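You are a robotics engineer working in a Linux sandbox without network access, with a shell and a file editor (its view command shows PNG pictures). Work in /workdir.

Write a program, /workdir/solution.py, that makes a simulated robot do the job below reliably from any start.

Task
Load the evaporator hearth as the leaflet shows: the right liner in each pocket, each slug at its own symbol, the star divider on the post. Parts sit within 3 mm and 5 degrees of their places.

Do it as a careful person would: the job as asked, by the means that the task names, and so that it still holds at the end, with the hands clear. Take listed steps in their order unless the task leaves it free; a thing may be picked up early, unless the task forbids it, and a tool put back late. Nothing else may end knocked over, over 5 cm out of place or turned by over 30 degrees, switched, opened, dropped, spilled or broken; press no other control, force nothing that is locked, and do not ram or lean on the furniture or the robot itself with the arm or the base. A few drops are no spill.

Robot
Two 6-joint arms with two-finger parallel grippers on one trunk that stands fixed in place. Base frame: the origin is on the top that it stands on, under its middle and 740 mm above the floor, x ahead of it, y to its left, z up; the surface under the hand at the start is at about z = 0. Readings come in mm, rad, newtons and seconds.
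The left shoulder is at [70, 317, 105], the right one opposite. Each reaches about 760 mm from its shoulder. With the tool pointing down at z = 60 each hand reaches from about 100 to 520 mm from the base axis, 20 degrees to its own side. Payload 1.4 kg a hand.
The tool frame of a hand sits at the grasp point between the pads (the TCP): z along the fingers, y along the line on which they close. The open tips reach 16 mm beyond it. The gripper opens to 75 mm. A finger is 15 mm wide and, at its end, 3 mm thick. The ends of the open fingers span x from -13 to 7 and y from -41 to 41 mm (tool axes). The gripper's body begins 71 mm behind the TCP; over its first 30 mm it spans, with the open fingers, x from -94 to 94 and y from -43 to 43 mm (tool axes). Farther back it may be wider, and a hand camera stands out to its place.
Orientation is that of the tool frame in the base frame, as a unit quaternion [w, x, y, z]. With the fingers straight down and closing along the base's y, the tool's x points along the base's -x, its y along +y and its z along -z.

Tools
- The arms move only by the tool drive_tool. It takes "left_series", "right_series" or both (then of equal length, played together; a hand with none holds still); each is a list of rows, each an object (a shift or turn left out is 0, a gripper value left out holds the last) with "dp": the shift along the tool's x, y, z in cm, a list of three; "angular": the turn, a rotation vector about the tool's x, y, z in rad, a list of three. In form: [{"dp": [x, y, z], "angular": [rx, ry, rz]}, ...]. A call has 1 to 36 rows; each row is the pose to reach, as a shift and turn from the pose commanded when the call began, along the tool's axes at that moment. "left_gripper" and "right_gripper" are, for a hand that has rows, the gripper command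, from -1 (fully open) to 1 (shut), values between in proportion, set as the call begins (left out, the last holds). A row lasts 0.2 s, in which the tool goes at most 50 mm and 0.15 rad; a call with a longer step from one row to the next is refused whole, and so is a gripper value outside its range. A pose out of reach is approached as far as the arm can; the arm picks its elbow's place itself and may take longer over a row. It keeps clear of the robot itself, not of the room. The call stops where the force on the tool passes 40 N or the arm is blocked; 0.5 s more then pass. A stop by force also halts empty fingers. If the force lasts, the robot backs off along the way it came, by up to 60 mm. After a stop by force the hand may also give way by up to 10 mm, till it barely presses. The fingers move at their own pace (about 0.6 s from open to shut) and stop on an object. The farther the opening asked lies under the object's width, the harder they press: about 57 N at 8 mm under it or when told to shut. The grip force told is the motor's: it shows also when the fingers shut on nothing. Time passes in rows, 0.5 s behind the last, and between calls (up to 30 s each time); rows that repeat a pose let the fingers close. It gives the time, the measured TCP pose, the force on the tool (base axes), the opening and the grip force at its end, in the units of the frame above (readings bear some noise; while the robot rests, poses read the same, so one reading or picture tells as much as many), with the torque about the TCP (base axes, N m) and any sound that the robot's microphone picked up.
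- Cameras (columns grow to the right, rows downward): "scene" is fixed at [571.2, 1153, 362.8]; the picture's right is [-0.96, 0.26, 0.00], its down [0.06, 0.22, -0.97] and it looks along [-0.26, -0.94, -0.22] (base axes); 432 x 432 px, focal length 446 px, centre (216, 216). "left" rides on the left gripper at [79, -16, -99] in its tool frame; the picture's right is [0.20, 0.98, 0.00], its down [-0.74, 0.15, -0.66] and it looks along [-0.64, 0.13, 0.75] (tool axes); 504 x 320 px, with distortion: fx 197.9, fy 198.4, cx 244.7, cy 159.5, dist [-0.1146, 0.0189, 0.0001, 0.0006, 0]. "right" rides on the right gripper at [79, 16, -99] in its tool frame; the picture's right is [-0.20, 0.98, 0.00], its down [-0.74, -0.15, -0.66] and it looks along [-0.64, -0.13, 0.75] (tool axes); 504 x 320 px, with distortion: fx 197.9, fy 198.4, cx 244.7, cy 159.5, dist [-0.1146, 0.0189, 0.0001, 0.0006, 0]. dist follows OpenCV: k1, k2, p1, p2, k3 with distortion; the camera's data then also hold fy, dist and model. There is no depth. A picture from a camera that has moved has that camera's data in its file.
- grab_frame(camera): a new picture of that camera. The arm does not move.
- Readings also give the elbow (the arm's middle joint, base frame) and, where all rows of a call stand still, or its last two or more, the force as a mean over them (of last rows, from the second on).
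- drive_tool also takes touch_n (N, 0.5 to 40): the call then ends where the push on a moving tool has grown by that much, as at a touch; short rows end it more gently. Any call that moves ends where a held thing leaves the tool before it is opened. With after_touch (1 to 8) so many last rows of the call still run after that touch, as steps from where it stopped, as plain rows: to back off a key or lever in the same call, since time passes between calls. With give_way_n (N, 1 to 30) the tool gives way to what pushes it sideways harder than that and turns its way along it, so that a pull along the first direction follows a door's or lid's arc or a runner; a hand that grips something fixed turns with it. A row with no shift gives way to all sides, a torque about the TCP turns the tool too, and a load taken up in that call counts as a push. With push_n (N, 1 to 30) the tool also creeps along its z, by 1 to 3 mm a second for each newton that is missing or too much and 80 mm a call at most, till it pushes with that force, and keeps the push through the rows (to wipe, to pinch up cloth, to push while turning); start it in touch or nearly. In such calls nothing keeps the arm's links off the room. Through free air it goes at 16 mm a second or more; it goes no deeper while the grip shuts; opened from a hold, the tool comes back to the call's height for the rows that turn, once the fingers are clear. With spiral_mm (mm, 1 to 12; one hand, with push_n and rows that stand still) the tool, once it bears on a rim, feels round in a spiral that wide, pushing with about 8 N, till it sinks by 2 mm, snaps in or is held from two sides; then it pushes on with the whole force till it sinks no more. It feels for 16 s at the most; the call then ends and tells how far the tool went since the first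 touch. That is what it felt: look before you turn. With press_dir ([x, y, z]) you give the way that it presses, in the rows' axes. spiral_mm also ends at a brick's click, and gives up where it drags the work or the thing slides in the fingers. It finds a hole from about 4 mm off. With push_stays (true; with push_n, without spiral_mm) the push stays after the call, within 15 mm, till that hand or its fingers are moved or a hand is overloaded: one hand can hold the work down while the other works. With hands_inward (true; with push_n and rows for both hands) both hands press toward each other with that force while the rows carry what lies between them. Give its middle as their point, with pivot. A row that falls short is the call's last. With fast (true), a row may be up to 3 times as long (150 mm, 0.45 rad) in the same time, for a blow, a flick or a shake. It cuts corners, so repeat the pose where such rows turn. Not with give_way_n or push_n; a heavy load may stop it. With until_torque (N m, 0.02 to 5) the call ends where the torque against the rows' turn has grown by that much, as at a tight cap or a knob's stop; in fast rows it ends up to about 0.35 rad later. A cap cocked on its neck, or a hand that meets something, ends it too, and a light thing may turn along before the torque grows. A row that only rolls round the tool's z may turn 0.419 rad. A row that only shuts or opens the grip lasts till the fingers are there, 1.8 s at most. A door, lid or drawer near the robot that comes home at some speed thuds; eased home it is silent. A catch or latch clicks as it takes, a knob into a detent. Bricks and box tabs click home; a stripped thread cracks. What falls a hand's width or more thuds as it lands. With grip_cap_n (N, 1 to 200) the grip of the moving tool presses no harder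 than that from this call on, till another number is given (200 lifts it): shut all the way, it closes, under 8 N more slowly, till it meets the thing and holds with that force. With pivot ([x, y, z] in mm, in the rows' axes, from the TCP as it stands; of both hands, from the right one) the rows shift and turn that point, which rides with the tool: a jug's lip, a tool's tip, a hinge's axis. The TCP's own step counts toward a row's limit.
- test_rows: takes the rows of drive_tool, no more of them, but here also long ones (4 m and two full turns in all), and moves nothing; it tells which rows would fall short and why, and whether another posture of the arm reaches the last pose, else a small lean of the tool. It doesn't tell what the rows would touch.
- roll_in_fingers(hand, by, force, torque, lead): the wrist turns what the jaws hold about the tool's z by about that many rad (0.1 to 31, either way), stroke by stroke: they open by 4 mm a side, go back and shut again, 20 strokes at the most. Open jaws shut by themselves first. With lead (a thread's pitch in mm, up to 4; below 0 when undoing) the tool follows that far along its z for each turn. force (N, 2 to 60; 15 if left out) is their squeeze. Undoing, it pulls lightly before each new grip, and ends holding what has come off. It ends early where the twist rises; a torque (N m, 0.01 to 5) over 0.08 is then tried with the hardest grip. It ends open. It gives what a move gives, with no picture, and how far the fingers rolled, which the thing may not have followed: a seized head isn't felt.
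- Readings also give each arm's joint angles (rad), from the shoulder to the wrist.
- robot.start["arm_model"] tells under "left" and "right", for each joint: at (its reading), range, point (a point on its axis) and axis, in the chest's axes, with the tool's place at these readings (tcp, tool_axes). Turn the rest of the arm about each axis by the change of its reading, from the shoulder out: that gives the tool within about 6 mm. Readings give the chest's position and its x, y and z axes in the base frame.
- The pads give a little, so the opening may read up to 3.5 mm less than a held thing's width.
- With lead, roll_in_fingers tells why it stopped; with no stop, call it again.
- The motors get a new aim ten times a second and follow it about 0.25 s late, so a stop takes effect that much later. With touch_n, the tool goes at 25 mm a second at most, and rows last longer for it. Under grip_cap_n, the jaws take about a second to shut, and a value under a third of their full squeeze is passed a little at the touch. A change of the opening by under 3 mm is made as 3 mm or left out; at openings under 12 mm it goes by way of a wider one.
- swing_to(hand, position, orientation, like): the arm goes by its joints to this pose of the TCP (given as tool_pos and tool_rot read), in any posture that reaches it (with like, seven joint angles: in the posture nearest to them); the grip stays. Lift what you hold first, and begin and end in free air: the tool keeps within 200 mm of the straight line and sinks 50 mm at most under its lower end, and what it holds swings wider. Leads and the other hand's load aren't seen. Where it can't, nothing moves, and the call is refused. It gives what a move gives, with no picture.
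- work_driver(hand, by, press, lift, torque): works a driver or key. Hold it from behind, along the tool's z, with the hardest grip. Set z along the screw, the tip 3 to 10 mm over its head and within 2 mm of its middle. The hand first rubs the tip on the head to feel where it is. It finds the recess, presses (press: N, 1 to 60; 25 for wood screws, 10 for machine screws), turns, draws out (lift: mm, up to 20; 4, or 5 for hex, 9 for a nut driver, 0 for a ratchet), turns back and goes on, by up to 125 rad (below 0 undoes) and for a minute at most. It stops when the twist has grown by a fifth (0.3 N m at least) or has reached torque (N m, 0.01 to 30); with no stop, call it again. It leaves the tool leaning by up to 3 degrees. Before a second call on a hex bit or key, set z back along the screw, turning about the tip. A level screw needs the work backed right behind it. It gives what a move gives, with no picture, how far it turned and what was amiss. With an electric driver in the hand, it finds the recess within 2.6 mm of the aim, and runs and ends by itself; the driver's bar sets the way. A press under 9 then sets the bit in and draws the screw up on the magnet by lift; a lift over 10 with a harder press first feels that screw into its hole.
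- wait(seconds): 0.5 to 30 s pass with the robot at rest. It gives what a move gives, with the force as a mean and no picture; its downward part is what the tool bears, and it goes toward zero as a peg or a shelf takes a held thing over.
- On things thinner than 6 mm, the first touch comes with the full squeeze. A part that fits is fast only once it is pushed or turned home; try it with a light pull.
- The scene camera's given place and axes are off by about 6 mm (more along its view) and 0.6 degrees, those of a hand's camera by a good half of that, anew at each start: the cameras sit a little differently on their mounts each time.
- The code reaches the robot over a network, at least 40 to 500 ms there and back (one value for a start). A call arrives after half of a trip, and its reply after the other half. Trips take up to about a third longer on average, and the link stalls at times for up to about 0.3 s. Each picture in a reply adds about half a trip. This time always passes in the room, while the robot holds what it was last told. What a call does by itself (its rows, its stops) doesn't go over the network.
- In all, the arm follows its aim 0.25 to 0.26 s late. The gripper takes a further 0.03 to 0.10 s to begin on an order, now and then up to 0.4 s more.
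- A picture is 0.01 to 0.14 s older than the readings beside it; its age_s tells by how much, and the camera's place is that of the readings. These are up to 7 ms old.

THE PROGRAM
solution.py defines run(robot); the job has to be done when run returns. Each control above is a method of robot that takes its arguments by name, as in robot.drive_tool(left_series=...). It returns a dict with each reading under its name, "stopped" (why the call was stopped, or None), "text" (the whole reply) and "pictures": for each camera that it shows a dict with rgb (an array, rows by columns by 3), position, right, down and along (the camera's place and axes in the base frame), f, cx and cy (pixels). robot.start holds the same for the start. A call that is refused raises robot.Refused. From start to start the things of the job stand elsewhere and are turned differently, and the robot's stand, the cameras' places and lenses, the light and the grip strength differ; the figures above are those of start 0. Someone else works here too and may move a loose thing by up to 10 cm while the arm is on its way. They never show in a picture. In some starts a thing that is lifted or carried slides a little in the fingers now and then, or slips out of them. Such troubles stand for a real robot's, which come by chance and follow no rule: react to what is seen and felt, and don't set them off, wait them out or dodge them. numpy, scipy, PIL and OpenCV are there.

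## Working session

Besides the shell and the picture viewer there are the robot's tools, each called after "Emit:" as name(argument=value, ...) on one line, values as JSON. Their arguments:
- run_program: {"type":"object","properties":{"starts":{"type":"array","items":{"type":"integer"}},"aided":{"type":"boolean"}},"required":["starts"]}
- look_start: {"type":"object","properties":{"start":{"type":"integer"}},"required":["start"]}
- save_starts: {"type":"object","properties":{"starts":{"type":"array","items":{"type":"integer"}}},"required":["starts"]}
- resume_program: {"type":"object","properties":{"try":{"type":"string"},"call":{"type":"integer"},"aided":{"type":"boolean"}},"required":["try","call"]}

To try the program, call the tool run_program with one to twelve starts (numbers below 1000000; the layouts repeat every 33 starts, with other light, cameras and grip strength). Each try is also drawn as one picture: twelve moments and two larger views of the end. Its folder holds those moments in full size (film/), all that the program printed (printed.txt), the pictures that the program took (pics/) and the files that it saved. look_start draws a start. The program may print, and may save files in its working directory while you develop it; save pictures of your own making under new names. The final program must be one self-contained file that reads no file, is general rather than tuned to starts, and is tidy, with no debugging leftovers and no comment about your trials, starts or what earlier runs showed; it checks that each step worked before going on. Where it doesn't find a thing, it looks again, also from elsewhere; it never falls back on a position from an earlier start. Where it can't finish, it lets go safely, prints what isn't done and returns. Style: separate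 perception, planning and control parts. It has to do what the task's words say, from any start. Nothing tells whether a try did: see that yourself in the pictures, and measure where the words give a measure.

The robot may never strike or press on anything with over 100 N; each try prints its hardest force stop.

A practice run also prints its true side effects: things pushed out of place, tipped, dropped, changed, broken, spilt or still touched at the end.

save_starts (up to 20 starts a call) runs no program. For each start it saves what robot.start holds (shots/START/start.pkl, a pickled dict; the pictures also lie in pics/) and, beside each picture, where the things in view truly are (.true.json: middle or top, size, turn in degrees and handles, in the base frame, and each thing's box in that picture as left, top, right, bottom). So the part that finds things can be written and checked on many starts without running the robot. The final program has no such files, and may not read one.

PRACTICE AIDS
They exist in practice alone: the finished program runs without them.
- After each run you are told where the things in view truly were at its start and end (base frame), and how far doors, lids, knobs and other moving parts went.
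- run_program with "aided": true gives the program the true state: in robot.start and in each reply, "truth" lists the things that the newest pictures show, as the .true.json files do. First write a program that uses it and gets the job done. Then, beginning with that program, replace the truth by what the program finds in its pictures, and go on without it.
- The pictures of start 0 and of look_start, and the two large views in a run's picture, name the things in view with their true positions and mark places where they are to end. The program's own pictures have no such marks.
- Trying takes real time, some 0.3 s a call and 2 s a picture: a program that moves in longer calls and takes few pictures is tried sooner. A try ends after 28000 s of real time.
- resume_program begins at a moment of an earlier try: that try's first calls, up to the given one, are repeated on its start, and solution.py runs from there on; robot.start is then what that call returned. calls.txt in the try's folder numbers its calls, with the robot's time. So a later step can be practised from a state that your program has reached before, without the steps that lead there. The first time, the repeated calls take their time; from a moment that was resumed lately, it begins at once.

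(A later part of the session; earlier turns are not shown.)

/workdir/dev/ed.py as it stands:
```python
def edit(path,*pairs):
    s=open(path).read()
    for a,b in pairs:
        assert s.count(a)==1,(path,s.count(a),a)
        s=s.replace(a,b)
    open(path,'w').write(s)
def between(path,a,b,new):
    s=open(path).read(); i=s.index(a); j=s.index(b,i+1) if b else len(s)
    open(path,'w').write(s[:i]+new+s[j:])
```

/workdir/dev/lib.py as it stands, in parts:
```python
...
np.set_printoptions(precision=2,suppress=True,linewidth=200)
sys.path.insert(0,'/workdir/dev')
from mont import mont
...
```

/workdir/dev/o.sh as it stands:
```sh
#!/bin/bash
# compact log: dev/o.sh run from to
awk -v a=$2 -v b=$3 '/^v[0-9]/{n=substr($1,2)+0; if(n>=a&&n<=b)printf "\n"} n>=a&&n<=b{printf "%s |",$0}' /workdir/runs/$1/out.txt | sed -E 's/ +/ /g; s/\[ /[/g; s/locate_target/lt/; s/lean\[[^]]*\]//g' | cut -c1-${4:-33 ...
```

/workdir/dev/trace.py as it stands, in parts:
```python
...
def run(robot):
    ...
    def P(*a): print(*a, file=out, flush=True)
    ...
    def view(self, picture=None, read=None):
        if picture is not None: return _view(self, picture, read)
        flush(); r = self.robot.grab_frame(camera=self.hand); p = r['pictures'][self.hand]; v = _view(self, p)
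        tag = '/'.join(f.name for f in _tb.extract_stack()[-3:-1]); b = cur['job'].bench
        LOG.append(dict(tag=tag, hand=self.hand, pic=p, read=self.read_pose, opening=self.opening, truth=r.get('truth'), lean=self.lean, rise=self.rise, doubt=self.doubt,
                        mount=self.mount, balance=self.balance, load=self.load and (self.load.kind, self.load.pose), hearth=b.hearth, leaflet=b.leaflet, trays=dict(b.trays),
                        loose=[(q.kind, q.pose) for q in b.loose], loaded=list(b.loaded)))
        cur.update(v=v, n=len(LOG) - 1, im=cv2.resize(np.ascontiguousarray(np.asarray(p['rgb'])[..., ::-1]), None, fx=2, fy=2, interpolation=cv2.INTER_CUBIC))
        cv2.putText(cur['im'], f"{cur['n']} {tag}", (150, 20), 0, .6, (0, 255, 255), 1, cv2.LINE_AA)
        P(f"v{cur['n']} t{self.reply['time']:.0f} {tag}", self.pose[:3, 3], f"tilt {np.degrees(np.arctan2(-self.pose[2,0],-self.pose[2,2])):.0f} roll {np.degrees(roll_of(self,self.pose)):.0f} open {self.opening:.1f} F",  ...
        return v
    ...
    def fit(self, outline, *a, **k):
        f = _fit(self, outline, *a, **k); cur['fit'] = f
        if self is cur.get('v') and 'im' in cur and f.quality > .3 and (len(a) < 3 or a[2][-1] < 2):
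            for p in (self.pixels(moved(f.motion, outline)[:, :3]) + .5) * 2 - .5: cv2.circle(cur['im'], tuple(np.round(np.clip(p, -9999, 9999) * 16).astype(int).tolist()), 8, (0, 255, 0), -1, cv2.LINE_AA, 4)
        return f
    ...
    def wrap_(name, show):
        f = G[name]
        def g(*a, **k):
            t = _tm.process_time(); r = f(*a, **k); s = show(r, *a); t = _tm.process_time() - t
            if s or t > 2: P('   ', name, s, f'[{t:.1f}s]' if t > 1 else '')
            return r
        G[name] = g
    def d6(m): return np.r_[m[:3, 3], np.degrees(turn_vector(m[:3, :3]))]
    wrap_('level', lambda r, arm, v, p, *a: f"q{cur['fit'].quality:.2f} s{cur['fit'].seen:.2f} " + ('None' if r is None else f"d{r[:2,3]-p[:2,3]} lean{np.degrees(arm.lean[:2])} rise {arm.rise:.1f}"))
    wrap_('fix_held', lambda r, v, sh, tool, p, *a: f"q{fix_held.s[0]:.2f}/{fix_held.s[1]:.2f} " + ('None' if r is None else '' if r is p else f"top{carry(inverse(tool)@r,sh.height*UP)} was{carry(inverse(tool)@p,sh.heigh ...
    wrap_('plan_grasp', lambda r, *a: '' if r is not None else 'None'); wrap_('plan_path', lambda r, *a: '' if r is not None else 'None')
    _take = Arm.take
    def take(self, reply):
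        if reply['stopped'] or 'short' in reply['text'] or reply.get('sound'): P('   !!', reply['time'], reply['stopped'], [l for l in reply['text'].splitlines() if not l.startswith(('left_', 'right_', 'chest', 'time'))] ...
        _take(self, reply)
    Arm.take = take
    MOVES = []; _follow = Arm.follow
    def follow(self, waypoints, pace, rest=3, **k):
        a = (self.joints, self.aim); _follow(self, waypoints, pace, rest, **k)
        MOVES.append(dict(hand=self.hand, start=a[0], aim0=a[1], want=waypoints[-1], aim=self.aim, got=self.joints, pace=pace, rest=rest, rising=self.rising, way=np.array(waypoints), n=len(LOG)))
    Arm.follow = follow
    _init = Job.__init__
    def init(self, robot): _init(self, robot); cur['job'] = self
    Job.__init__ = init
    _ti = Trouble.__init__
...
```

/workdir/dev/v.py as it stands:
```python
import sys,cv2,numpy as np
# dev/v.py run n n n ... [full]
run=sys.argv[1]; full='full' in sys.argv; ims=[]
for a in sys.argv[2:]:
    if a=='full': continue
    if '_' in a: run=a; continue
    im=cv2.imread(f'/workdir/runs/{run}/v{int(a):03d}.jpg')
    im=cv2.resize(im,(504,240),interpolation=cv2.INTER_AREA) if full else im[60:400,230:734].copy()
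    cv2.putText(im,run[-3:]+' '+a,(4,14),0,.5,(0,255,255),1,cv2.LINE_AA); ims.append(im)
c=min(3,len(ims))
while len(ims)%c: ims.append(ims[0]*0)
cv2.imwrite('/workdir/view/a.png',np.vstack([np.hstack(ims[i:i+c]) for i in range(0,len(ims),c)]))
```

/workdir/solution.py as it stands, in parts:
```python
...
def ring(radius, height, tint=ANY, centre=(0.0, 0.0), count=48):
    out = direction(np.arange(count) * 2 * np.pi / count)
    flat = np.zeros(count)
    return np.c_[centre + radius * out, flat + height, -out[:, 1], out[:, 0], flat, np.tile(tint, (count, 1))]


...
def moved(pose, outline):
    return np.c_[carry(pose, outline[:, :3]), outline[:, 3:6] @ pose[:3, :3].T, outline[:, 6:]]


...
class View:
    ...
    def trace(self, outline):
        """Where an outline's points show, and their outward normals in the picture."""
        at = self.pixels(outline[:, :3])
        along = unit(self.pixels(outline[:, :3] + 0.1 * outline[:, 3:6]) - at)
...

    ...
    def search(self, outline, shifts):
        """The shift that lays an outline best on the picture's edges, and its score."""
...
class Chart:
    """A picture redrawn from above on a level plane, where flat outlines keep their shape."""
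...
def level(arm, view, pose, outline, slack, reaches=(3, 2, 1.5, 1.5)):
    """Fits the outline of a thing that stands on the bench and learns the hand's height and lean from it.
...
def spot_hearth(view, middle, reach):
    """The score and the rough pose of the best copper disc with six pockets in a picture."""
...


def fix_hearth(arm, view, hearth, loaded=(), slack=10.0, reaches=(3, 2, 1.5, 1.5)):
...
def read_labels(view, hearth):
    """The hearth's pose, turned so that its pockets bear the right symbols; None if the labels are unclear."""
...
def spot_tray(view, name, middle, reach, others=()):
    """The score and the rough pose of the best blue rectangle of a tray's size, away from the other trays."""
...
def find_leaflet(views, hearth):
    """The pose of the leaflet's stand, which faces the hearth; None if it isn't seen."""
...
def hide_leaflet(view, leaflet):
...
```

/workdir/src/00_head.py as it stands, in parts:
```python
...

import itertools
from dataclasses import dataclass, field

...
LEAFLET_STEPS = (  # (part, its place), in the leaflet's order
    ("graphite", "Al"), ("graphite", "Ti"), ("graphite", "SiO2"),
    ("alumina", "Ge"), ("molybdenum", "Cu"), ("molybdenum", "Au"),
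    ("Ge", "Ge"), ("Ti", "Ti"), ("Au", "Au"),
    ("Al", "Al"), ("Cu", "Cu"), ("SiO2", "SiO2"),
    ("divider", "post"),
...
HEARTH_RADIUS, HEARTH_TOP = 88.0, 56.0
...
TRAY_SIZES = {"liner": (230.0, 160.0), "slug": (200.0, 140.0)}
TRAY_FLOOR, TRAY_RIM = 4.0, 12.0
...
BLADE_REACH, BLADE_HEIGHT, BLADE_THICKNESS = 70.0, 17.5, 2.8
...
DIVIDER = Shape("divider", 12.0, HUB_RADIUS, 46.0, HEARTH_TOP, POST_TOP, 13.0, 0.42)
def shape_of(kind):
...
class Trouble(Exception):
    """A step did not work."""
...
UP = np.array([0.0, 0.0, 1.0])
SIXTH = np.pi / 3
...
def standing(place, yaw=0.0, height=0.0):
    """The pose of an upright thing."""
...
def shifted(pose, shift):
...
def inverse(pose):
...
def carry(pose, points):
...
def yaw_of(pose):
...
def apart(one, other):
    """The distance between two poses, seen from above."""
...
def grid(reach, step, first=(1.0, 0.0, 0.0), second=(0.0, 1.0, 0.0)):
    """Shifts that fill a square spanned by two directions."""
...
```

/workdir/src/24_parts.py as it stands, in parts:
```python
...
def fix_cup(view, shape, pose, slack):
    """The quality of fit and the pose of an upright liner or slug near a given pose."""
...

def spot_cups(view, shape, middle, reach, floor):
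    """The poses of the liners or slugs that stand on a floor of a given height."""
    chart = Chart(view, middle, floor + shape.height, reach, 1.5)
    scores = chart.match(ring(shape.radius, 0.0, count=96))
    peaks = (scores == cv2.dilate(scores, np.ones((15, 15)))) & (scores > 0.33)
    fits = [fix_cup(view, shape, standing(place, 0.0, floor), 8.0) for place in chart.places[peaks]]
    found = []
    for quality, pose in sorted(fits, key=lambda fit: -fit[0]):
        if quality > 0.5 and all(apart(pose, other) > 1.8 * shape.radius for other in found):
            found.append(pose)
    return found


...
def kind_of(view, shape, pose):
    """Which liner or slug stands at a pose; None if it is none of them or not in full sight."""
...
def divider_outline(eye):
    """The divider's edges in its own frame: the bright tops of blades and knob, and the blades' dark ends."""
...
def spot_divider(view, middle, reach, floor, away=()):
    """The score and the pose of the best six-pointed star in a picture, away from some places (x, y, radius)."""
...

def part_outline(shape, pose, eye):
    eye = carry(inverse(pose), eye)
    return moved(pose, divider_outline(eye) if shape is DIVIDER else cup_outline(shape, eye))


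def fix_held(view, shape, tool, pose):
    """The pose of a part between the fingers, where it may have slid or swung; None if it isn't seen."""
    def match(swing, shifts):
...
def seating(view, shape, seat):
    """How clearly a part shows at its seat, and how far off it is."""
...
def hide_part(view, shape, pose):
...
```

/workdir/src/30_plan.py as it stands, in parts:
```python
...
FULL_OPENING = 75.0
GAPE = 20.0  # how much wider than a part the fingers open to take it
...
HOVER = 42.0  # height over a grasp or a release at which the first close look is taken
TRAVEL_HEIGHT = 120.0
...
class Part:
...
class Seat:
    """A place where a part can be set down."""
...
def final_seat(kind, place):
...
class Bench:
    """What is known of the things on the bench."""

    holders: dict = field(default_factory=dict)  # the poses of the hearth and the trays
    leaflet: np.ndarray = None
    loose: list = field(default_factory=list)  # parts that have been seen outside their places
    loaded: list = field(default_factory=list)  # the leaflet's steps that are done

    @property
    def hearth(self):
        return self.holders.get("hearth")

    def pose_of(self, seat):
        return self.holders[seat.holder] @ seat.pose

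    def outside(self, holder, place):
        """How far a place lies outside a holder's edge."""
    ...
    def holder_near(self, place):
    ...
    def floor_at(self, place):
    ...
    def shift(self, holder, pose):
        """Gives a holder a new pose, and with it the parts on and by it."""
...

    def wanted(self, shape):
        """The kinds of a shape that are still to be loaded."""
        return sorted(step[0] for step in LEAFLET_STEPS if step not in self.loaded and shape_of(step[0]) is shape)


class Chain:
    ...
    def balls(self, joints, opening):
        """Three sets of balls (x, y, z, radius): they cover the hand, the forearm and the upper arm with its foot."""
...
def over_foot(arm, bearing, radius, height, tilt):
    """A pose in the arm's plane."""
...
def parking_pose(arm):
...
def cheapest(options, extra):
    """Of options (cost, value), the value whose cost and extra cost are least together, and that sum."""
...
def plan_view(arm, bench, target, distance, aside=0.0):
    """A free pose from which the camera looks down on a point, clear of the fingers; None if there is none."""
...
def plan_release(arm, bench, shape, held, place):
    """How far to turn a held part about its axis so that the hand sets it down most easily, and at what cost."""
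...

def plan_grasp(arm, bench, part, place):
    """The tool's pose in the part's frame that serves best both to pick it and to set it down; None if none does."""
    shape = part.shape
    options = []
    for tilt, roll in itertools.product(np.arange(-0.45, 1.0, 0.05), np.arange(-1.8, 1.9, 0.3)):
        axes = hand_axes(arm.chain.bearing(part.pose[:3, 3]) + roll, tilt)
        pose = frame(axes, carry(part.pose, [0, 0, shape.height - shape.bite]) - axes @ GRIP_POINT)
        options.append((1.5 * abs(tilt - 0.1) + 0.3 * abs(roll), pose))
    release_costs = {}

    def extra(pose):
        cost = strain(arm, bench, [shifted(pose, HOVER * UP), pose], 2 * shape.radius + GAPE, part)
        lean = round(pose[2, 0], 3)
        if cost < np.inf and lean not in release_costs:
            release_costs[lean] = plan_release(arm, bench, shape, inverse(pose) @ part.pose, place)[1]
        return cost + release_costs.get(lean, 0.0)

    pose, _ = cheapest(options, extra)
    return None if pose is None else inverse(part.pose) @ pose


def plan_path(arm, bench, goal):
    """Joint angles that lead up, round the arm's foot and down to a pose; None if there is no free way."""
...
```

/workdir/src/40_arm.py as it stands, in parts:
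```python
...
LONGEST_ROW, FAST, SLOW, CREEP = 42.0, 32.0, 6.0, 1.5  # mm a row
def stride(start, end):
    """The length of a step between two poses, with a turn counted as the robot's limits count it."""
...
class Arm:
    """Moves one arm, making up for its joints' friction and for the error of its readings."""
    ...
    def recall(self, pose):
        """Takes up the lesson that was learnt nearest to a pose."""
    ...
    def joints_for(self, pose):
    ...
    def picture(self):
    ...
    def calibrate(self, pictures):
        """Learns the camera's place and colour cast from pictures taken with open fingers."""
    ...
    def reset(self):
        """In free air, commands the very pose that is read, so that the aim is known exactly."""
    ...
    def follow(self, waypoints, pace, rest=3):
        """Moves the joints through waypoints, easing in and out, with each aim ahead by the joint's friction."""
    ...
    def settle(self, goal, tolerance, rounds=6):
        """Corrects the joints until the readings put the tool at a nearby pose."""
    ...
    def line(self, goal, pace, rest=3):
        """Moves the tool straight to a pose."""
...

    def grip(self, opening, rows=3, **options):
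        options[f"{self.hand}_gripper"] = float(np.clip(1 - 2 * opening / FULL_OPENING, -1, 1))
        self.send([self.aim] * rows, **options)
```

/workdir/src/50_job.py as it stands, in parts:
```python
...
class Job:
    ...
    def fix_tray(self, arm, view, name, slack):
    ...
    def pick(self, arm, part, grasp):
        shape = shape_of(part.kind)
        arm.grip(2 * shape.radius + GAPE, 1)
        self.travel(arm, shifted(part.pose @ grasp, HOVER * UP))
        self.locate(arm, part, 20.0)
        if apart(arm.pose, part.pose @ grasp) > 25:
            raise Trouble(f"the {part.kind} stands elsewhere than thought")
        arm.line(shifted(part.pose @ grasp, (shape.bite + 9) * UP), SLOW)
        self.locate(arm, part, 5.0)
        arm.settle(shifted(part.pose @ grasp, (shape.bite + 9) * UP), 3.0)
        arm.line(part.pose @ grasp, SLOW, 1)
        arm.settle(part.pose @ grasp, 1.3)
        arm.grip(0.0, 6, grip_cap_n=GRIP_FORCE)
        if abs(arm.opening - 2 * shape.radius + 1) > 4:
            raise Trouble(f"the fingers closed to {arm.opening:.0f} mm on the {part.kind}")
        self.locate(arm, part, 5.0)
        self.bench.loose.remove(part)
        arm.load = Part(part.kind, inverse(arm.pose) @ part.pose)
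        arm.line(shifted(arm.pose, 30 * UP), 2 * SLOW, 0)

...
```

```bash
cd /workdir && cat > src/50_scout.py <<'EOF'
# ======================================================================================
# Control: looking
# ======================================================================================

ASIDES = (0.0, 0.6, -0.6)  # rolls of the hand that give a look from elsewhere


class Scout:
    """Takes one arm's camera about and keeps what is known of the bench up to date."""

    def __init__(self, arm, bench):
        self.arm, self.bench = arm, bench
        self.parked = False
        self.sweeps = 0

    def travel(self, goal):
        self.arm.recall(goal)
        path = plan_path(self.arm, self.bench, goal)
        if path is None:
            raise Trouble(f"the {self.arm.hand} arm has no free way")
        self.parked = False
        self.arm.follow(path, FAST)
        if stride(self.arm.pose, goal) > 25:
            raise Trouble(f"the {self.arm.hand} arm was held up on its way")

    def draw_in(self, goal):
        """Goes up and then close round the arm's foot, where nothing stands, to a pose there."""
        arm = self.arm
        poses = [shifted(arm.pose, max(0.0, TRAVEL_HEIGHT - arm.pose[2, 3]) * UP),
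                 over_foot(arm, arm.chain.bearing(arm.pose[:3, 3]), 190, goal[2, 3], 0.4), goal]
        self.parked = False
        arm.follow([joints for joints in map(arm.joints_for, poses) if joints is not None], FAST)

    def park(self):
        if not self.parked:
            self.draw_in(parking_pose(self.arm))
            self.parked = True

    def look_at(self, target, distance, aside=0.0):
        pose = plan_view(self.arm, self.bench, target, distance, aside)
        if pose is None:
            raise Trouble(f"the {self.arm.hand} camera can't be brought over {np.round(target[:2])}")
        self.travel(pose)
        if not self.arm.load:
            self.arm.grip(FULL_OPENING, 1)
        return self.arm.view()

    def survey(self):
        """Looks over the whole bench, each time from another height, for what isn't known yet."""
        arm, bench = self.arm, self.bench
        height, offset = ((220, 0.0), (260, 0.3), (200, -0.25))[self.sweeps % 3]
        arm.grip(FULL_OPENING, 1)
        shots = []
        for bearing in (0.8, 0.2, -0.4, -1.05):
            self.draw_in(over_foot(arm, arm.side * (bearing + offset), 185, height, 0.36))
            shots.append((arm.picture(), arm.read_pose))
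        self.sweeps += 1
        if not arm.lessons:
            arm.calibrate([picture for picture, _ in shots])
        middle = arm.chain.foot + (250, -100 * arm.side)
        hearth = bench.hearth
        if hearth is None:
            (score, hearth), shot = max(((spot_hearth(arm.view(*shot), middle, 420), shot) for shot in shots),
                                        key=lambda found: found[0][0])
            hearth = fix_hearth(arm, arm.view(*shot), hearth, (), 25.0) if score > 0.1 else None
            if hearth is None:
                raise Trouble("the hearth isn't in sight")
        views = [arm.view(*shot) for shot in shots]
        if bench.leaflet is None:
            bench.leaflet = find_leaflet(views, hearth)
        for name in TRAY_SIZES:
            if name not in bench.holders:
                others = [bench.holders[other] for other in TRAY_SIZES if other in bench.holders]
                score, tray = max((spot_tray(view, name, middle, 460, others) for view in views), key=lambda found: found[0])
                P("    tray", name, round(score, 2), tray[:2, 3])
                if score > 0.3:
                    bench.holders[name] = tray
        if bench.wanted(DIVIDER) != bench.stock(DIVIDER):
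            away = [(*hearth[:2, 3], 150), (0, 0, 120), (*arm.chain.foot * (1, -1), 120)]
            away += [(*holder[:2, 3], 110) for holder in bench.holders.values()]
            for view in views:
                hide_leaflet(view, bench.leaflet)
            score, pose = max((spot_divider(view, middle, 560, 0.0, away) for view in views), key=lambda found: found[0])
            P("    star", round(score, 2), pose[:2, 3])
            if score > 0.4:
                bench.hints[DIVIDER] = pose[:2, 3]
                bench.loose.append(Part("divider", pose))
        if bench.hearth is None:
            self.read_hearth(hearth)

    def read_hearth(self, rough):
        """Learns the hearth's exact pose and which pocket bears which symbol."""
        for aside in ASIDES:
            view = self.look_at(carry(rough, HEARTH_TOP * UP), 230, aside)
            hearth = fix_hearth(self.arm, view, rough, (), 25.0)
            hearth = None if hearth is None else read_labels(view, hearth)
            if hearth is not None:
                self.bench.holders["hearth"] = hearth
                return
        raise Trouble("the hearth's labels can't be read")

    def fix(self, view, holder, slack):
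        """Finds the hearth or a tray again in a picture; tells whether it is there."""
        bench = self.bench
        if holder == "hearth":
            pose = fix_hearth(self.arm, view, bench.hearth, bench.loaded, slack)
        else:
            drums = [(*bench.hearth[:2, 3], HEARTH_RADIUS + 10, HEARTH_TOP)]
            drums += [(*part.pose[:2, 3], part.shape.radius + 2, part.pose[2, 3] + part.shape.height) for part in bench.loose]
            pose = fix_tray(self.arm, view, holder, bench.holders[holder], drums, slack)
        if pose is not None:
            bench.shift(holder, pose)
        return pose is not None

    def scan(self, shape, place, distance, aside):
        """Looks down on a place and notes the parts of one shape that are in sight."""
        arm, bench = self.arm, self.bench
        view = self.look_at(np.r_[place, 20.0], distance, aside)
        holder = bench.holder_near(place)
        if bench.outside(holder, place) < 60 and not self.fix(view, holder, 35.0) and holder == shape.name:
            del bench.holders[holder]
            raise Trouble(f"the {holder} tray isn't where it was")
        if shape is DIVIDER:
            pose = fix_divider(arm, view, standing(place, 0.0, bench.floor_at(place)), 200.0)
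            found = [] if pose is None else [Part("divider", pose)]
        else:
            found = [Part(kind_of(view, shape, pose) or shape.name, pose) for pose in spot_cups(view, shape, place, 220, bench.floor_at)
                     if bench.outside("hearth", pose[:3, 3]) > shape.radius]
        bench.loose = [part for part in bench.loose if part.shape is not shape] + found
        P("    stock", [(part.kind, *part.pose[:2, 3].astype(int).tolist()) for part in found], "" if bench.stock(shape) == bench.wanted(shape) else "ODD")

    def find(self, kind):
        """The nearest loose part of a kind. Looks, also from elsewhere, until the stock is what the leaflet needs."""
        bench, shape = self.bench, shape_of(kind)
        for distance, aside in itertools.product((290, 230, 380), ASIDES):
            if bench.stock(shape) == bench.wanted(shape):
                break
            if shape not in bench.hints and shape.name not in bench.holders:
                self.survey()
            place = bench.holders[shape.name][:2, 3] if shape.name in bench.holders else bench.hints.pop(shape, None)
            if place is None:
                break
            self.scan(shape, place, distance, aside)
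        parts = [part for part in bench.loose if part.kind == kind]
        if not 0 < len(parts) <= bench.wanted(shape).count(kind):
            raise Trouble(f"the {kind} isn't found")
        return min(parts, key=lambda part: np.linalg.norm(part.pose[:2, 3] - self.arm.chain.foot))

    def locate(self, part, slack):
        """Takes a close look at a part and updates its pose."""
        view, bench = self.arm.view(), self.bench
        if part.shape is DIVIDER:
            pose = fix_divider(self.arm, view, part.pose, 200.0 if slack > 10 else slack)
        else:
            holder = bench.holder_near(part.pose[:3, 3])
            sure = self.fix(view, holder, slack) or bench.outside(holder, part.pose[:3, 3]) > 0
            quality, pose = fix_cup(view, part.shape, part.pose, slack / 2)
            P("    cup", round(quality, 2), (pose - part.pose)[:2, 3])
            pose = pose if sure and quality > (0.38 if slack > 10 else 0.22) else None
        if pose is None:
            bench.forget(part)
            raise Trouble(f"the {part.kind} isn't where it was")
        part.pose = pose

    def locate_seat(self, seat, slack):
        """Takes a close look at the held part and at the place where it is to go."""
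        arm = self.arm
        view = arm.view()
        pose = fix_held(view, arm.load.shape, arm.pose, arm.pose @ arm.load.pose)
        if pose is None or not arm.holds(arm.load.shape):
            raise Trouble(f"the {arm.load.kind} isn't in the fingers as it was")
        arm.load.pose = inverse(arm.pose) @ pose
        hide_part(view, arm.load.shape, pose)
        if not self.fix(view, seat.holder, slack):
            raise Trouble(f"the place for the {arm.load.kind} isn't seen")


EOF
git mv src/50_job.py src/60_job.py 2>/dev/null || mv src/50_job.py src/60_job.py
cat > src/60_job.py <<'EOF'
# ======================================================================================
# Control: handling
# ======================================================================================

GRIP_FORCE = 30.0
ATTEMPTS = 8


class Handler(Scout):
    """Picks parts up and sets them down with one arm, steered by its camera."""

    def pick(self, part, grasp):
        arm, shape = self.arm, part.shape

        def goal(height):
            return shifted(part.pose @ grasp, height * UP)

        self.travel(goal(HOVER))
        arm.grip(2 * shape.radius + GAPE, 1)
        self.locate(part, 20.0)
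        if apart(arm.pose, goal(0.0)) > 25:
            raise Trouble(f"the {part.kind} stands elsewhere than thought")
        arm.line(goal(shape.bite + 9), SLOW)
        self.locate(part, 6.0)
        arm.settle(goal(shape.bite + 9), 3.0)
        arm.line(goal(0.0), SLOW, 1)
        if arm.pose[2, 3] > goal(6.5)[2, 3]:
            self.bench.forget(part)
            raise Trouble(f"the fingers don't get down round the {part.kind}")
        arm.settle(goal(0.0), 1.5, 4)
        arm.grip(0.0, 6, grip_cap_n=GRIP_FORCE)
        if not arm.holds(shape):
            self.bench.forget(part)
            raise Trouble(f"the fingers closed to {arm.opening:.0f} mm on the {part.kind}")
        self.locate(part, 6.0)
        self.bench.loose.remove(part)
        arm.load = Part(part.kind, inverse(arm.pose) @ part.pose)
        arm.line(shifted(arm.pose, 30 * UP), 2 * SLOW, 0)

    def place(self, seat):
        arm, bench, kind, shape = self.arm, self.bench, self.arm.load.kind, self.arm.load.shape
        yaw, _ = plan_release(arm, bench, shape, arm.load.pose, bench.pose_of(seat))
        if yaw is None:
            raise Trouble(f"the {kind} can't be set down as it is held")

        def goal(height):
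            return bench.pose_of(seat) @ standing((0, 0), yaw, height) @ inverse(arm.load.pose)

        self.travel(goal(HOVER))
        self.locate_seat(seat, 20.0)
        above = seat.depth + 4
        arm.line(goal(above), SLOW)
        for tolerance in (1.3, 1.6, 2.0, 2.5):
            self.locate_seat(seat, 6.0)
            if apart(arm.pose @ arm.load.pose, bench.pose_of(seat)) < tolerance:
                break
            arm.settle(goal(above), 0.8, 4)
        else:
            raise Trouble(f"the {kind} doesn't come to rest over its place")
        tips = carry(goal(0.0), [[7, 0, 16], [-8, 0, 16]])[:, 2].min()
        drop = max(1.0, seat.pose[2, 3] + seat.depth + 1.0 - tips)
        arm.line(goal(drop), CREEP if shape is DIVIDER else 2 * CREEP)
        P("    release", kind, ((arm.pose @ arm.load.pose) - bench.pose_of(seat))[:3, 3].round(1), round(drop, 1))
        arm.view()
        if arm.pose[2, 3] > goal(drop + 4.5)[2, 3]:
            raise Trouble(f"the {kind} doesn't go down into its place")
        arm.load = None
        arm.grip(2 * shape.radius + 10)
        self.lift(arm.pose[2, 3] + 35)

    def lift(self, height):
        """Raises the hand straight up, and goes on where it is stopped."""
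        for _ in range(3):
            if self.arm.pose[2, 3] < height - 8:
                with contextlib.suppress(Trouble):
                    self.arm.line(shifted(self.arm.pose, min(height - self.arm.pose[2, 3], 40) * UP), SLOW)

    def back_off(self):
        """After a trouble: lets go of what isn't truly held and rises into free air."""
        arm = self.arm
        if arm.load and not arm.holds(arm.load.shape):
            self.bench.hints[arm.load.shape] = arm.pose[:2, 3]
            arm.load = None
        if not arm.load:
            arm.grip(arm.opening + 10)
        self.lift(TRAVEL_HEIGHT)
        arm.reset()


class Job:
    """Works through the leaflet with the left arm; the right one fetches what stands too far from it."""

    def __init__(self, robot):
        self.bench = Bench()
        arms = Arm(robot, "left"), Arm(robot, "right")
        for arm, other in (arms, arms[::-1]):
            arm.neighbour = np.vstack(other.chain.balls(other.joints_for(parking_pose(other)), FULL_OPENING))
        self.left, self.right = (Handler(arm, self.bench) for arm in arms)
        self.active = self.right

    def use(self, handler):
        """Only one arm is away from its parking place at a time."""
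        if handler is not self.active:
            self.active.park()
            self.active = handler
        return handler

    def relay(self, part):
        """Moves a part to a free spot in a tray, where the left hand gets a good grasp of it."""
        bench = self.bench
        options = []
        for handler, tray in itertools.product((self.right, self.left), set(TRAY_SIZES) & set(bench.holders)):
            seat = plan_rest(self.left.arm, bench, part, tray)
            if seat is not None and apart(bench.pose_of(seat), part.pose) > 30:
                grasp, cost = plan_grasp(handler.arm, bench, part, bench.pose_of(seat))
                options.append((cost, (handler, seat)))
        choice, _ = cheapest(options, lambda _: 0.0)
        if choice is None:
            raise Trouble(f"neither hand can bring the {part.kind} nearer")
        handler, seat = choice
        self.use(handler)
        if not handler.arm.lessons:
            handler.survey()
        if not handler.fix(handler.look_at(bench.pose_of(seat)[:3, 3], 290), seat.holder, 45.0):
            del bench.holders[seat.holder]
            raise Trouble(f"the {seat.holder} tray isn't where it was")
        handler.scan(part.shape, part.pose[:2, 3], 260, 0.0)
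        part = handler.find(part.kind)
        grasp, _ = plan_grasp(handler.arm, bench, part, bench.pose_of(seat))
        if grasp is None:
            raise Trouble(f"the {part.kind} is out of reach")
        handler.pick(part, grasp)
        self.put_aside(seat)

    def put_aside(self, seat):
        kind = self.active.arm.load.kind
        self.active.place(seat)
        self.bench.hints[shape_of(kind)] = self.bench.pose_of(seat)[:2, 3]

    def load(self, kind, place):
        bench, left, seat = self.bench, self.left, final_seat(kind, place)
        if self.right.arm.load:
            self.put_aside(plan_rest(left.arm, bench, self.right.arm.load, "slug"))
        if bench.hearth is None:
            self.use(left).survey()
        if not left.arm.load:
            part = self.use(left).find(kind)
            grasp, _ = plan_grasp(left.arm, bench, part, bench.pose_of(seat), part.shape.steepest)
            if grasp is None:
                self.relay(part)
                return
            left.pick(part, grasp)
        left.place(seat)
        bench.loaded.append((kind, place))
        view = left.arm.view()
        left.fix(view, "hearth", 6.0)
        P("    seating", kind, *(np.round(x, 2) for x in seating(view, shape_of(kind), bench.pose_of(seat))))

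    def run(self):
        for handler in (self.left, self.right):
            handler.arm.reset()
        for step in LEAFLET_STEPS:
            for _ in range(ATTEMPTS):
                try:
                    self.load(*step)
                except Trouble as trouble:
                    print(trouble)
                    self.active.back_off()
                if step in self.bench.loaded:
                    break
            else:
                print("Not done:", step)
                return
        self.active.park()


def run(robot):
    Job(robot).run()
EOF
cat > /tmp/e.py <<'EOF'
import sys; sys.path.insert(0,'/workdir/dev')
from ed import *
edit('src/00_head.py',('import itertools\n','import contextlib\nimport itertools\n'))
edit('src/40_arm.py',('''    def grip(self, opening''','''    def holds(self, shape):
        return abs(self.opening - 2 * shape.radius + 1) < 3

    def grip(self, opening'''))
edit('src/30_plan.py',
('''    loaded: list = field(default_factory=list)  # the leaflet's steps that are done
''','''    hints: dict = field(default_factory=dict)  # for a shape, where a part that is missing was last known to be
    loaded: list = field(default_factory=list)  # the leaflet's steps that are done
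'''),
('''    def wanted(self, shape):''','''    def forget(self, part):
        self.loose.remove(part)
        self.hints[part.shape] = part.pose[:2, 3]

    def stock(self, shape):
        """The kinds of a shape that are known to stand loose."""
        return sorted(part.kind for part in self.loose if part.shape is shape)

    def wanted(self, shape):'''),
('''def plan_grasp(arm, bench, part, place):
    """The tool's pose in the part's frame that serves best both to pick it and to set it down; None if none does."""''',
'''def plan_grasp(arm, bench, part, place, steepest=1.0):
    """The tool's pose in the part's frame that serves best to pick it and to set it down (or None), and its cost."""'''),
('np.arange(-0.45, 1.0, 0.05)','np.arange(-0.45, steepest, 0.05)'),
('''    pose, _ = cheapest(options, extra)
    return None if pose is None else inverse(part.pose) @ pose
''','''    pose, cost = cheapest(options, extra)
    return None if pose is None else inverse(part.pose) @ pose, cost


def plan_rest(arm, bench, part, tray):
    """A free spot for a part in a tray, at an easy distance from an arm; None if there is none."""
    radius = BLADE_REACH if part.shape is DIVIDER else part.shape.radius + GAPE
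    options = []
    for spot in grid(80, 10):
        seat = Seat(tray, standing(spot, 0.0, TRAY_FLOOR), TRAY_RIM - TRAY_FLOOR)
        pose = bench.pose_of(seat)
        free = all(apart(pose, other.pose) > radius + other.shape.radius for other in bench.loose if other is not part)
        if free and bench.outside(tray, pose[:3, 3]) < 1 - radius:
            options.append((np.linalg.norm(spot) + 0.8 * abs(np.linalg.norm(pose[:2, 3] - arm.chain.foot) - 300), seat))
    return cheapest(options, lambda _: 0.0)[0]
'''))
between('src/24_parts.py','def spot_cups(','    found = []','''def spot_cups(view, shape, middle, reach, floor_at):
    """The poses of the liners or slugs that stand in a tray or on the bench."""
    chart = Chart(view, middle, TRAY_FLOOR + shape.height, reach, 1.5)
    scores = chart.match(ring(shape.radius, 0.0, count=96))
    peaks = (scores == cv2.dilate(scores, np.ones((15, 15)))) & (scores > 0.33)
    fits = [fix_cup(view, shape, standing(place, 0.0, min(floor_at(place), TRAY_FLOOR)), 8.0) for place in chart.places[peaks]]
''')
edit('src/24_parts.py',('''def part_outline(''','''def fix_divider(arm, view, pose, slack):
    """The exact pose of the divider within slack of a given pose; None if it isn't there."""
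    floor = pose[2, 3]
    if slack > 10:
        rough = spot_divider(view, pose[:2, 3], slack, floor)[1]
        pose = rough @ standing((0, 0), SIXTH * np.round(yaw_of(inverse(rough) @ pose) / SIXTH))
    outline = moved(standing((0, 0), 0.0, floor), divider_outline(carry(inverse(pose), view.eye)))
    pose = level(arm, view, shifted(pose, -floor * UP), outline, min(slack, 12.0))
    return None if pose is None else shifted(pose, floor * UP)


def part_outline('''))
edit('dev/trace.py',
("lean=self.lean, rise=self.rise,","lean=self.lesson.lean, rise=self.lesson.rise, joints=self.joints,"),
("hearth=b.hearth, leaflet=b.leaflet, trays=dict(b.trays),","holders=dict(b.holders), leaflet=b.leaflet,"),
("""f"q{cur['fit'].quality:.2f} s{cur['fit'].seen:.2f} \"""","""f"q{G['level'].fit.quality:.2f} s{G['level'].fit.seen:.2f} \""""),
("arm.lean[:2])} rise {arm.rise:.1f}","arm.lesson.lean[:2])} rise {arm.lesson.rise:.1f}"),
("wrap_('plan_grasp', lambda r, *a: '' if r is not None","wrap_('plan_grasp', lambda r, *a: '' if r[0] is not None"))
between('dev/trace.py','    _take = Arm.take','    MOVES = []','''    _call = Arm.call
    def call(self, control, **k):
        try: _call(self, control, **k)
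        finally:
            reply = self.reply
            if reply['stopped'] or 'short' in reply['text'] or reply.get('sound'): P('   !!', reply['time'], self.pose[:3, 3], self.opening, [l for l in reply['text'].splitlines() if not l.startswith(('left_', 'right_', 'chest', 'time'))])
    Arm.call = call
''')
EOF
python3 /tmp/e.py && cat src/*.py dev/trace.py > solution.py && python3 -c "import solution"
cat > dev/s.py <<'EOF'
# dev/s.py RUNPREFIX : summary of odd lines
import sys,glob,re
for f in sorted(glob.glob(f'/workdir/runs/{sys.argv[1]}*/out.txt')):
    v='';out=[]
    for l in open(f):
        if re.match(r'v\d',l): v=l.split()[0]
        m=re.match(r'\s+level q([\d.]+)',l)
        if 'TROUBLE' in l or 'ODD' in l or '!!' in l or 'Error' in l or (m and float(m[1])<.55) or re.search(r'\[\d\d+\.\ds\]',l) or (' was[' in l and float(re.search(r'/([\d.]+)',l)[1])>float(re.search(r'q([\d.]+)',l)[1])+.05): out.append(v+' '+re.sub(' +',' ',l.strip())[:200])
    print(f.split('/')[-2],v,*out[:int(sys.argv[2]) if len(sys.argv)>2 else 6],sep='\n   ' if out else ' ')
EOF
```

```text
(no output)
```

Emit:
run_program(starts=[58,52,59,44], aided=true)

```text
start 58: the program ran to its end; ended at 516 s after 322 calls; force stops 0; side effects: none; picture: runs/016_start58/film.png
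truly, at the start (base frame, mm): molybdenum liner middle [511.0, 447.0, 16.0], turned -127.0 degrees; gold slug middle [173.0, 79.0, 16.0], turned -78.0 degrees; graphite liner middle [497.0, 545.0, 16.0], turned -127.0 degrees; titanium slug middle [126.0, 153.0, 16.0], turned -114.0 degrees; alumina liner middle [413.0, 433.0, 16.0], turned -127.0 degrees; germanium slug middle [200.0, 200.0, 16.0], turned -96.0 degrees; graphite liner middle [469.0, 391.0, 16.0], turned -127.0 degrees; aluminium slug middle [113.0, 93.0, 16.0], turned -105.0 degrees; molybdenum liner middle [455.0, 489.0, 16.0], turned -127.0 degrees; copper slug middle [140.0, 214.0, 16.0], turned -123.0 degrees; graphite liner middle [553.0, 503.0, 16.0], turned -127.0 degrees; silica slug middle [187.0, 139.0, 16.0], turned -87.0 degrees; star divider middle [277.0, -140.0, 23.0], turned -77.0 degrees; leaflet middle [619.0, 32.0, 133.0], turned -132.0 degrees; liner tray middle [483.0, 468.0, 6.0], turned -127.0 degrees; slug tray middle [156.0, 146.0, 6.0], turned -103.0 degrees
truly, at the end (base frame, mm): molybdenum liner middle [331.0, 234.0, 53.0], turned -158.0 degrees; gold slug middle [331.0, 234.0, 57.0], turned -32.0 degrees; graphite liner middle [318.0, 184.0, 53.0], turned 171.0 degrees; titanium slug middle [318.0, 184.0, 57.0], turned -24.0 degrees; alumina liner middle [354.0, 148.0, 53.0], turned -169.0 degrees; germanium slug middle [354.0, 148.0, 57.0], turned -45.0 degrees; graphite liner middle [404.0, 161.0, 53.0], turned -162.0 degrees; aluminium slug middle [405.0, 161.0, 57.0], turned -45.0 degrees; molybdenum liner middle [418.0, 212.0, 53.0], turned -172.0 degrees; copper slug middle [418.0, 212.0, 57.0], turned -139.0 degrees; graphite liner middle [381.0, 249.0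, 53.0], turned -158.0 degrees; silica slug middle [381.0, 249.0, 57.0], turned -41.0 degrees; star divider middle [368.0, 198.0, 79.0], turned -15.0 degrees; glove box middle [-60.0, -647.0, 35.0], turned -131.0 degrees; slug tray middle [156.0, 146.0, 6.0], turned -103.0 degrees; liner tray middle [483.0, 468.0, 6.0], turned -127.0 degrees

start 52: the program ran to its end; ended at 579 s after 324 calls; force stops 0; side effects: hearth divider is still touched; picture: runs/016_start52/film.png
truly, at the start (base frame, mm): molybdenum liner middle [314.0, 546.0, 16.0], turned -87.0 degrees; gold slug middle [181.0, 5.0, 16.0], turned -91.0 degrees; graphite liner middle [241.0, 613.0, 16.0], turned -87.0 degrees; titanium slug middle [152.0, 88.0, 16.0], turned -127.0 degrees; alumina liner middle [247.0, 473.0, 16.0], turned -87.0 degrees; germanium slug middle [235.0, 117.0, 16.0], turned -109.0 degrees; graphite liner middle [317.0, 476.0, 16.0], turned -87.0 degrees; aluminium slug middle [125.0, 32.0, 16.0], turned -118.0 degrees; molybdenum liner middle [244.0, 543.0, 16.0], turned -87.0 degrees; copper slug middle [179.0, 144.0, 16.0], turned -136.0 degrees; graphite liner middle [310.0, 616.0, 16.0], turned -87.0 degrees; silica slug middle [208.0, 61.0, 16.0], turned -100.0 degrees; star divider middle [479.0, -32.0, 23.0], turned -70.0 degrees; liner tray middle [279.0, 544.0, 6.0], turned -87.0 degrees; glove box middle [515.0, -600.0, 35.0], turned -86.0 degrees; leaflet middle [498.0, 337.0, 133.0], turned -92.0 degrees
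truly, at the end (base frame, mm): molybdenum liner middle [168.0, 300.0, 53.0], turned 179.0 degrees; gold slug middle [168.0, 300.0, 57.0], turned -81.0 degrees; graphite liner middle [194.0, 255.0, 53.0], turned -121.0 degrees; titanium slug middle [194.0, 256.0, 57.0], turned -27.0 degrees; molybdenum liner middle [246.0, 345.0, 53.0], turned -137.0 degrees; star divider middle [454.0, -18.0, 48.0], turned -71.0 degrees; slug tray middle [180.0, 74.0, 6.0], turned -116.0 degrees; leaflet middle [498.0, 337.0, 133.0], turned -92.0 degrees
the graphite isn't where it was
the graphite doesn't go down into its place
the left arm has no free way
the left arm has no free way
the left arm has no free way
the left arm has no free way
the left arm has no free way
the left arm has no free way
the left arm has no free way
the left arm has no free way
Not done: ('divider', 'post')

start 59: the program ran to its end; ended at 688 s after 396 calls; force stops 0; side effects: none; picture: runs/016_start59/film.png
truly, at the start (base frame, mm): molybdenum liner middle [499.0, 301.0, 16.0], turned -133.0 degrees; gold slug middle [184.0, -114.0, 16.0], turned -108.0 degrees; graphite liner middle [495.0, 400.0, 16.0], turned -133.0 degrees; titanium slug middle [181.0, -27.0, 16.0], turned -144.0 degrees; alumina liner middle [400.0, 297.0, 16.0], turned -133.0 degrees; germanium slug middle [268.0, -24.0, 16.0], turned -126.0 degrees; graphite liner middle [451.0, 250.0, 16.0], turned -133.0 degrees; aluminium slug middle [139.0, -72.0, 16.0], turned -135.0 degrees; molybdenum liner middle [447.0, 349.0, 16.0], turned -133.0 degrees; graphite liner middle [546.0, 352.0, 16.0], turned -133.0 degrees; silica slug middle [226.0, -69.0, 16.0], turned -117.0 degrees; star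 divider middle [343.0, -293.0, 23.0], turned -142.0 degrees; liner tray middle [473.0, 325.0, 6.0], turned -133.0 degrees; slug tray middle [204.0, -48.0, 6.0], turned -133.0 degrees; leaflet middle [536.0, -32.0, 133.0], turned -130.0 degrees; wipe pack middle [795.0, 209.0, 23.0], turned -140.0 degrees
truly, at the end (base frame, mm): molybdenum liner middle [261.0, 164.0, 53.0], turned -164.0 degrees; gold slug middle [261.0, 164.0, 64.0], turned -74.0 degrees; graphite liner middle [247.0, 113.0, 53.0], turned 164.0 degrees; titanium slug middle [246.0, 113.0, 57.0], turned -126.0 degrees; alumina liner middle [283.0, 77.0, 53.0], turned -175.0 degrees; germanium slug middle [283.0, 77.0, 57.0], turned -96.0 degrees; graphite liner middle [334.0, 90.0, 53.0], turned -165.0 degrees; aluminium slug middle [334.0, 90.0, 57.0], turned -91.0 degrees; molybdenum liner middle [347.0, 140.0, 53.0], turned -167.0 degrees; copper slug middle [347.0, 140.0, 57.0], turned -87.0 degrees; graphite liner middle [311.0, 177.0, 53.0], turned -173.0 degrees; silica slug middle [311.0, 177.0, 57.0], turned -127.0 degrees; star divider middle [297.0, 127.0, 79.0], turned -15.0 degrees; glove box middle [-131.0, -718.0, 35.0], turned -131.0 degrees
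the divider isn't where it was

start 44: the program ran to its end; ended at 660 s after 428 calls; force stops 0; side effects: none; picture: runs/016_start44/film.png
truly, at the start (base frame, mm): molybdenum liner middle [459.0, 275.0, 16.0], turned -158.0 degrees; gold slug middle [158.0, -137.0, 16.0], turned -114.0 degrees; graphite liner middle [497.0, 366.0, 16.0], turned -158.0 degrees; titanium slug middle [164.0, -49.0, 16.0], turned -150.0 degrees; alumina liner middle [367.0, 313.0, 16.0], turned -158.0 degrees; germanium slug middle [252.0, -55.0, 16.0], turned -132.0 degrees; graphite liner middle [394.0, 249.0, 16.0], turned -158.0 degrees; aluminium slug middle [118.0, -90.0, 16.0], turned -141.0 degrees; molybdenum liner middle [432.0, 340.0, 16.0], turned -158.0 degrees; copper slug middle [211.0, -9.0, 16.0], turned -159.0 degrees; graphite liner middle [523.0, 302.0, 16.0], turned -158.0 degrees; silica slug middle [205.0, -96.0, 16.0], turned -123.0 degrees; star divider middle [283.0, -279.0, 23.0], turned 93.0 degrees; liner tray middle [445.0, 308.0, 6.0], turned -158.0 degrees; slug tray middle [185.0, -73.0, 6.0], turned -139.0 degrees; leaflet middle [538.0, -32.0, 133.0], turned -139.0 degrees
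truly, at the end (base frame, mm): molybdenum liner middle [261.0, 164.0, 53.0], turned 164.0 degrees; gold slug middle [260.0, 164.0, 57.0], turned -73.0 degrees; graphite liner middle [247.0, 114.0, 53.0], turned 163.0 degrees; titanium slug middle [247.0, 114.0, 57.0], turned -124.0 degrees; alumina liner middle [283.0, 77.0, 53.0], turned 156.0 degrees; germanium slug middle [283.0, 77.0, 57.0], turned -114.0 degrees; graphite liner middle [334.0, 90.0, 53.0], turned 170.0 degrees; aluminium slug middle [334.0, 90.0, 57.0], turned -98.0 degrees; molybdenum liner middle [347.0, 141.0, 53.0], turned 167.0 degrees; copper slug middle [347.0, 141.0, 57.0], turned -118.0 degrees; graphite liner middle [310.0, 177.0, 53.0], turned 169.0 degrees; silica slug middle [310.0, 177.0, 57.0], turned -81.0 degrees; star divider middle [297.0, 127.0, 79.0], turned -135.0 degrees; glove box middle [-131.0, -718.0, 35.0], turned -131.0 degrees
the graphite doesn't go down into its place
the left arm stopped short: stopped in row 4 (left hand): the held thing left the tool; the commanded pose is now the measured one
the divider doesn't come to rest over its place
```

```bash
cd /workdir && python3 dev/s.py 016
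```

```text
016_start44
   v125
   v14 fix_held q0.29/0.49 top[-0.9 -0.1 10.5] was[-1.2 -0.1 6.5] rot[-0. 0. -0.]
   v16 TROUBLE the graphite doesn't go down into its place
   v17 fix_held q0.24/0.49 top[ 0.6 -0.1 9.2] was[-0.9 -0.1 10.5] rot[ 0. -22.9 0. ]
   v70 TROUBLE the left arm stopped short: stopped in row 4 (left hand): the held thing left the tool; the commanded pose is now the measured one
   v70 !! 346.9 [ 165.7 -146.4 118. ] 0.4 ["left joints allow a turn about the tool's z of: [2.094, -2.094]", 'stopped in row 4 (left hand): the held thing left the tool; the commanded pose is now the measur
   v94 fix_held q0.60/0.66 top[-2. -0.1 5.4] was[-1.4 -0.1 7.4] rot[0. 4.6 0. ]
016_start52
   v104
   v2 TROUBLE the graphite isn't where it was
   v7 fix_held q0.53/0.61 top[-0.8 -0.1 9. ] was[-1.4 -0.1 6. ] rot[-0. -4.6 -0. ]
   v17 TROUBLE the graphite doesn't go down into its place
   v59 fix_held q0.50/0.57 top[-1.1 -0.4 4.6] was[-0.9 -0.4 6.6] rot[0. 0. 0.]
   v83 fix_held q0.46/0.56 top[-4.2 0.8 7.1] was[-3.9 0.8 6.5] rot[-0. 4.6 -0. ]
   v91 fix_held q0.56/0.63 top[-2.2 -0.1 5.2] was[-1.7 -0.1 7.1] rot[-0. 4.6 0. ]
016_start58
   v102
   v68 fix_held q0.59/0.67 top[-1.6 -0.1 3.7] was[-1.1 -0.1 5.7] rot[-0. 4.6 0. ]
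016_start59
   v117
   v5 fix_held q0.49/0.57 top[-0.9 -0. 5.4] was[-1.2 -0. 6.4] rot[-0. -4.6 0. ]
   v21 fix_held q0.43/0.64 top[-1.3 0.1 11. ] was[-2.4 0.1 7.7] rot[-0. 0. -0.]
   v69 fix_held q0.60/0.69 top[-1.9 -0.1 5.8] was[-1.4 -0.1 7.8] rot[0. 4.6 0. ]
   v96 level q0.19 s0.19 None
   v96 TROUBLE the divider isn't where it was
   v97 level q0.31 s0.20 None
```

```bash
cd /workdir && dev/o.sh 016_start44 11 20 260; dev/o.sh 016_start44 70 72 330; dev/o.sh 016_start59 68 74 260; python3 dev/v.py 016_start44 13 14 16 17 19 71 016_start59 70 71 72
```

```text
v11 t78 pick/locate [493.9 367.2 42.5] tilt 5 roll -1 open 58.0 F [4.7 -0.3 -1. ] | level q0.84 s0.47 d[0.5 0.8]  rise -1.2 | cup 0.7 [-0.3 -0.1] |
v12 t86 pick/locate [496.1 368.9 33.7] tilt 6 roll -1 open 36.4 F [6. 0.9 -0.3] | level q0.81 s0.46 d[-0.2 -0.2]  rise -1.5 | cup 0.48 [-0.2 0.5] |
v13 t92 place/locate_seat [246.2 112.2 113.2] tilt 6 roll 6 open 36.4 F [2.7 -1.9 0.6] | fix_held q0.52/0.53 | level q0.75 s0.71 d[-1.3 -4.2]  rise -2.5 |
v14 t94 place/locate_seat [245.5 107.6 87.1] tilt 5 roll 7 open 36.0 F [1.5 0.7 2. ] | fix_held q0.29/0.49 top[-0.9 -0.1 10.5] was[-1.2 -0.1 6.5] rot[-0. 0. -0.] | level q0.77 s0.67 d[-0.6 -0.7]  rise -2.1 |
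v15 t98 place/locate_seat [245.5 105.6 93.5] tilt 5 roll 7 open 36.0 F [-1.2 3.2 -1.5] | fix_held q0.53/0.53 | level q0.76 s0.71 d[0.1 -0.1]  rise -2.1 | release graphite [-4.3 2.8 6.1] 1.0 |
v16 t101 load/place [241.7 108. 80.5] tilt 4 roll 7 open 36.0 F [1.8 -1.6 8.6] | TROUBLE the graphite doesn't go down into its place |
v17 t106 place/locate_seat [244.2 104.8 114.8] tilt 6 roll 7 open 36.0 F [1.3 0.2 2.4] | fix_held q0.24/0.49 top[0.6 -0.1 9.2] was[-0.9 -0.1 10.5] rot[0. -22.9 0. ] | level q0.75 s0.73 d[0.6 1.1]  rise -2.2 |
v18 t112 place/locate_seat [250. 103.8 91.4] tilt -17 roll 6 open 36.0 F [-5.4 5. -1.1] | fix_held q0.62/0.62 | level q0.72 s0.68 d[-1.8 2.7]  rise 1.4 |
v19 t117 place/locate_seat [248.3 106.2 91.7] tilt -17 roll 7 open 36.0 F [4.3 -4.7 0.7] | fix_held q0.60/0.60 | level q0.76 s0.66 d[-0.1 -0.2]  rise 0.9 | release graphite [-3.2 2. 4.5] 2.1 |
v20 t120 load/place [245.4 107.7 77.1] tilt -18 roll 7 open 36.0 F [-0.3 -0.7 3.3] |


v70 t343 pick/locate [151.1 -150.6 34.1] tilt 17 roll -1 open 29.9 F [2.4 -8.7 1. ] | level q0.80 s0.47 d[-5.1 9.9]  rise -12.2 | cup 0.74 [2.2 -4.9] | TROUBLE the left arm stopped short: stopped in row 4 (left hand): the held thing left the tool; the commanded pose is now the measured one | !! 346.9 [165.7 -146.4 118. ] 0.4 ["l
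v71 t353 scan/look_at [167.4 -40.5 190.5] tilt 17 roll 0 open 74.9 F [1.1 -5. 3.6] | level q0.83 s0.98 d[5.1 0.3]  rise -9.5 | stock [('Cu', 210, -22), ('Au', 152, -138), ('SiO2', 202, -109), ('Al', 115, -100)] |
v72 t358 pick/locate [150.8 -134.5 72.6] tilt 8 roll -0 open 50.8 F [-0.3 -0.9 0. ] | level q0.85 s0.62 d[-5.3 0.3]  rise -9.5 | cup 0.81 [1.1 -0.6] |


v68 t378 place/locate_seat [261.3 173.4 120.5] tilt 6 roll -6 open 29.7 F [2.9 -4. -1.4] | fix_held q0.61/0.62 | level q0.74 s0.76 d[1.3 -1.3]  rise 0.1 |
v69 t381 place/locate_seat [263.6 171. 96.6] tilt 5 roll -6 open 29.7 F [-1.1 0.4 -0.4] | fix_held q0.60/0.69 top[-1.9 -0.1 5.8] was[-1.4 -0.1 7.8] rot[0. 4.6 0. ] | level q0.79 s0.71 d[0.2 -1.1]  rise -0.1 |
v70 t385 place/locate_seat [263.8 171.7 97.6] tilt 11 roll -6 open 29.7 F [3.7 -4. -1.2] | fix_held q0.65/0.65 | level q0.75 s0.75 d[0.1 -0.1]  rise 0.4 | release Au [-4.3 3.3 9.1] 7.6 |
v71 t388 load/place [259.4 174.5 83.6] tilt 9 roll -6 open 29.7 F [-1.2 -1.6 5.1] |
v72 t394 run/load [265.4 171.4 120.4] tilt 12 roll -6 open 39.6 F [-0.2 -1.4 -4.3] | level q0.76 s0.84 d[-0. -0.2]  rise 0.7 | seating Au 0.52 [-2. 2.] 0.59 1.0 [-3.9 3.8 0.7] [2.8 4.2 -0. ] |
v73 t399 pick/locate [141.6 -65.7 81.9] tilt 7 roll 0 open 49.7 F [0.3 0.8 0.7] | level q0.81 s0.86 d[4.4 0.9]  rise -7.7 | cup 0.78 [-1.7 0.9] |
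v74 t402 pick/locate [148.5 -64.7 55. ] tilt 7 roll -1 open 49.7 F [-0.3 0.2 2. ] | level q0.80 s0.82 d[1.3 0.3]  rise -7.5 | cup 0.75 [-0.1 0.1] |
```

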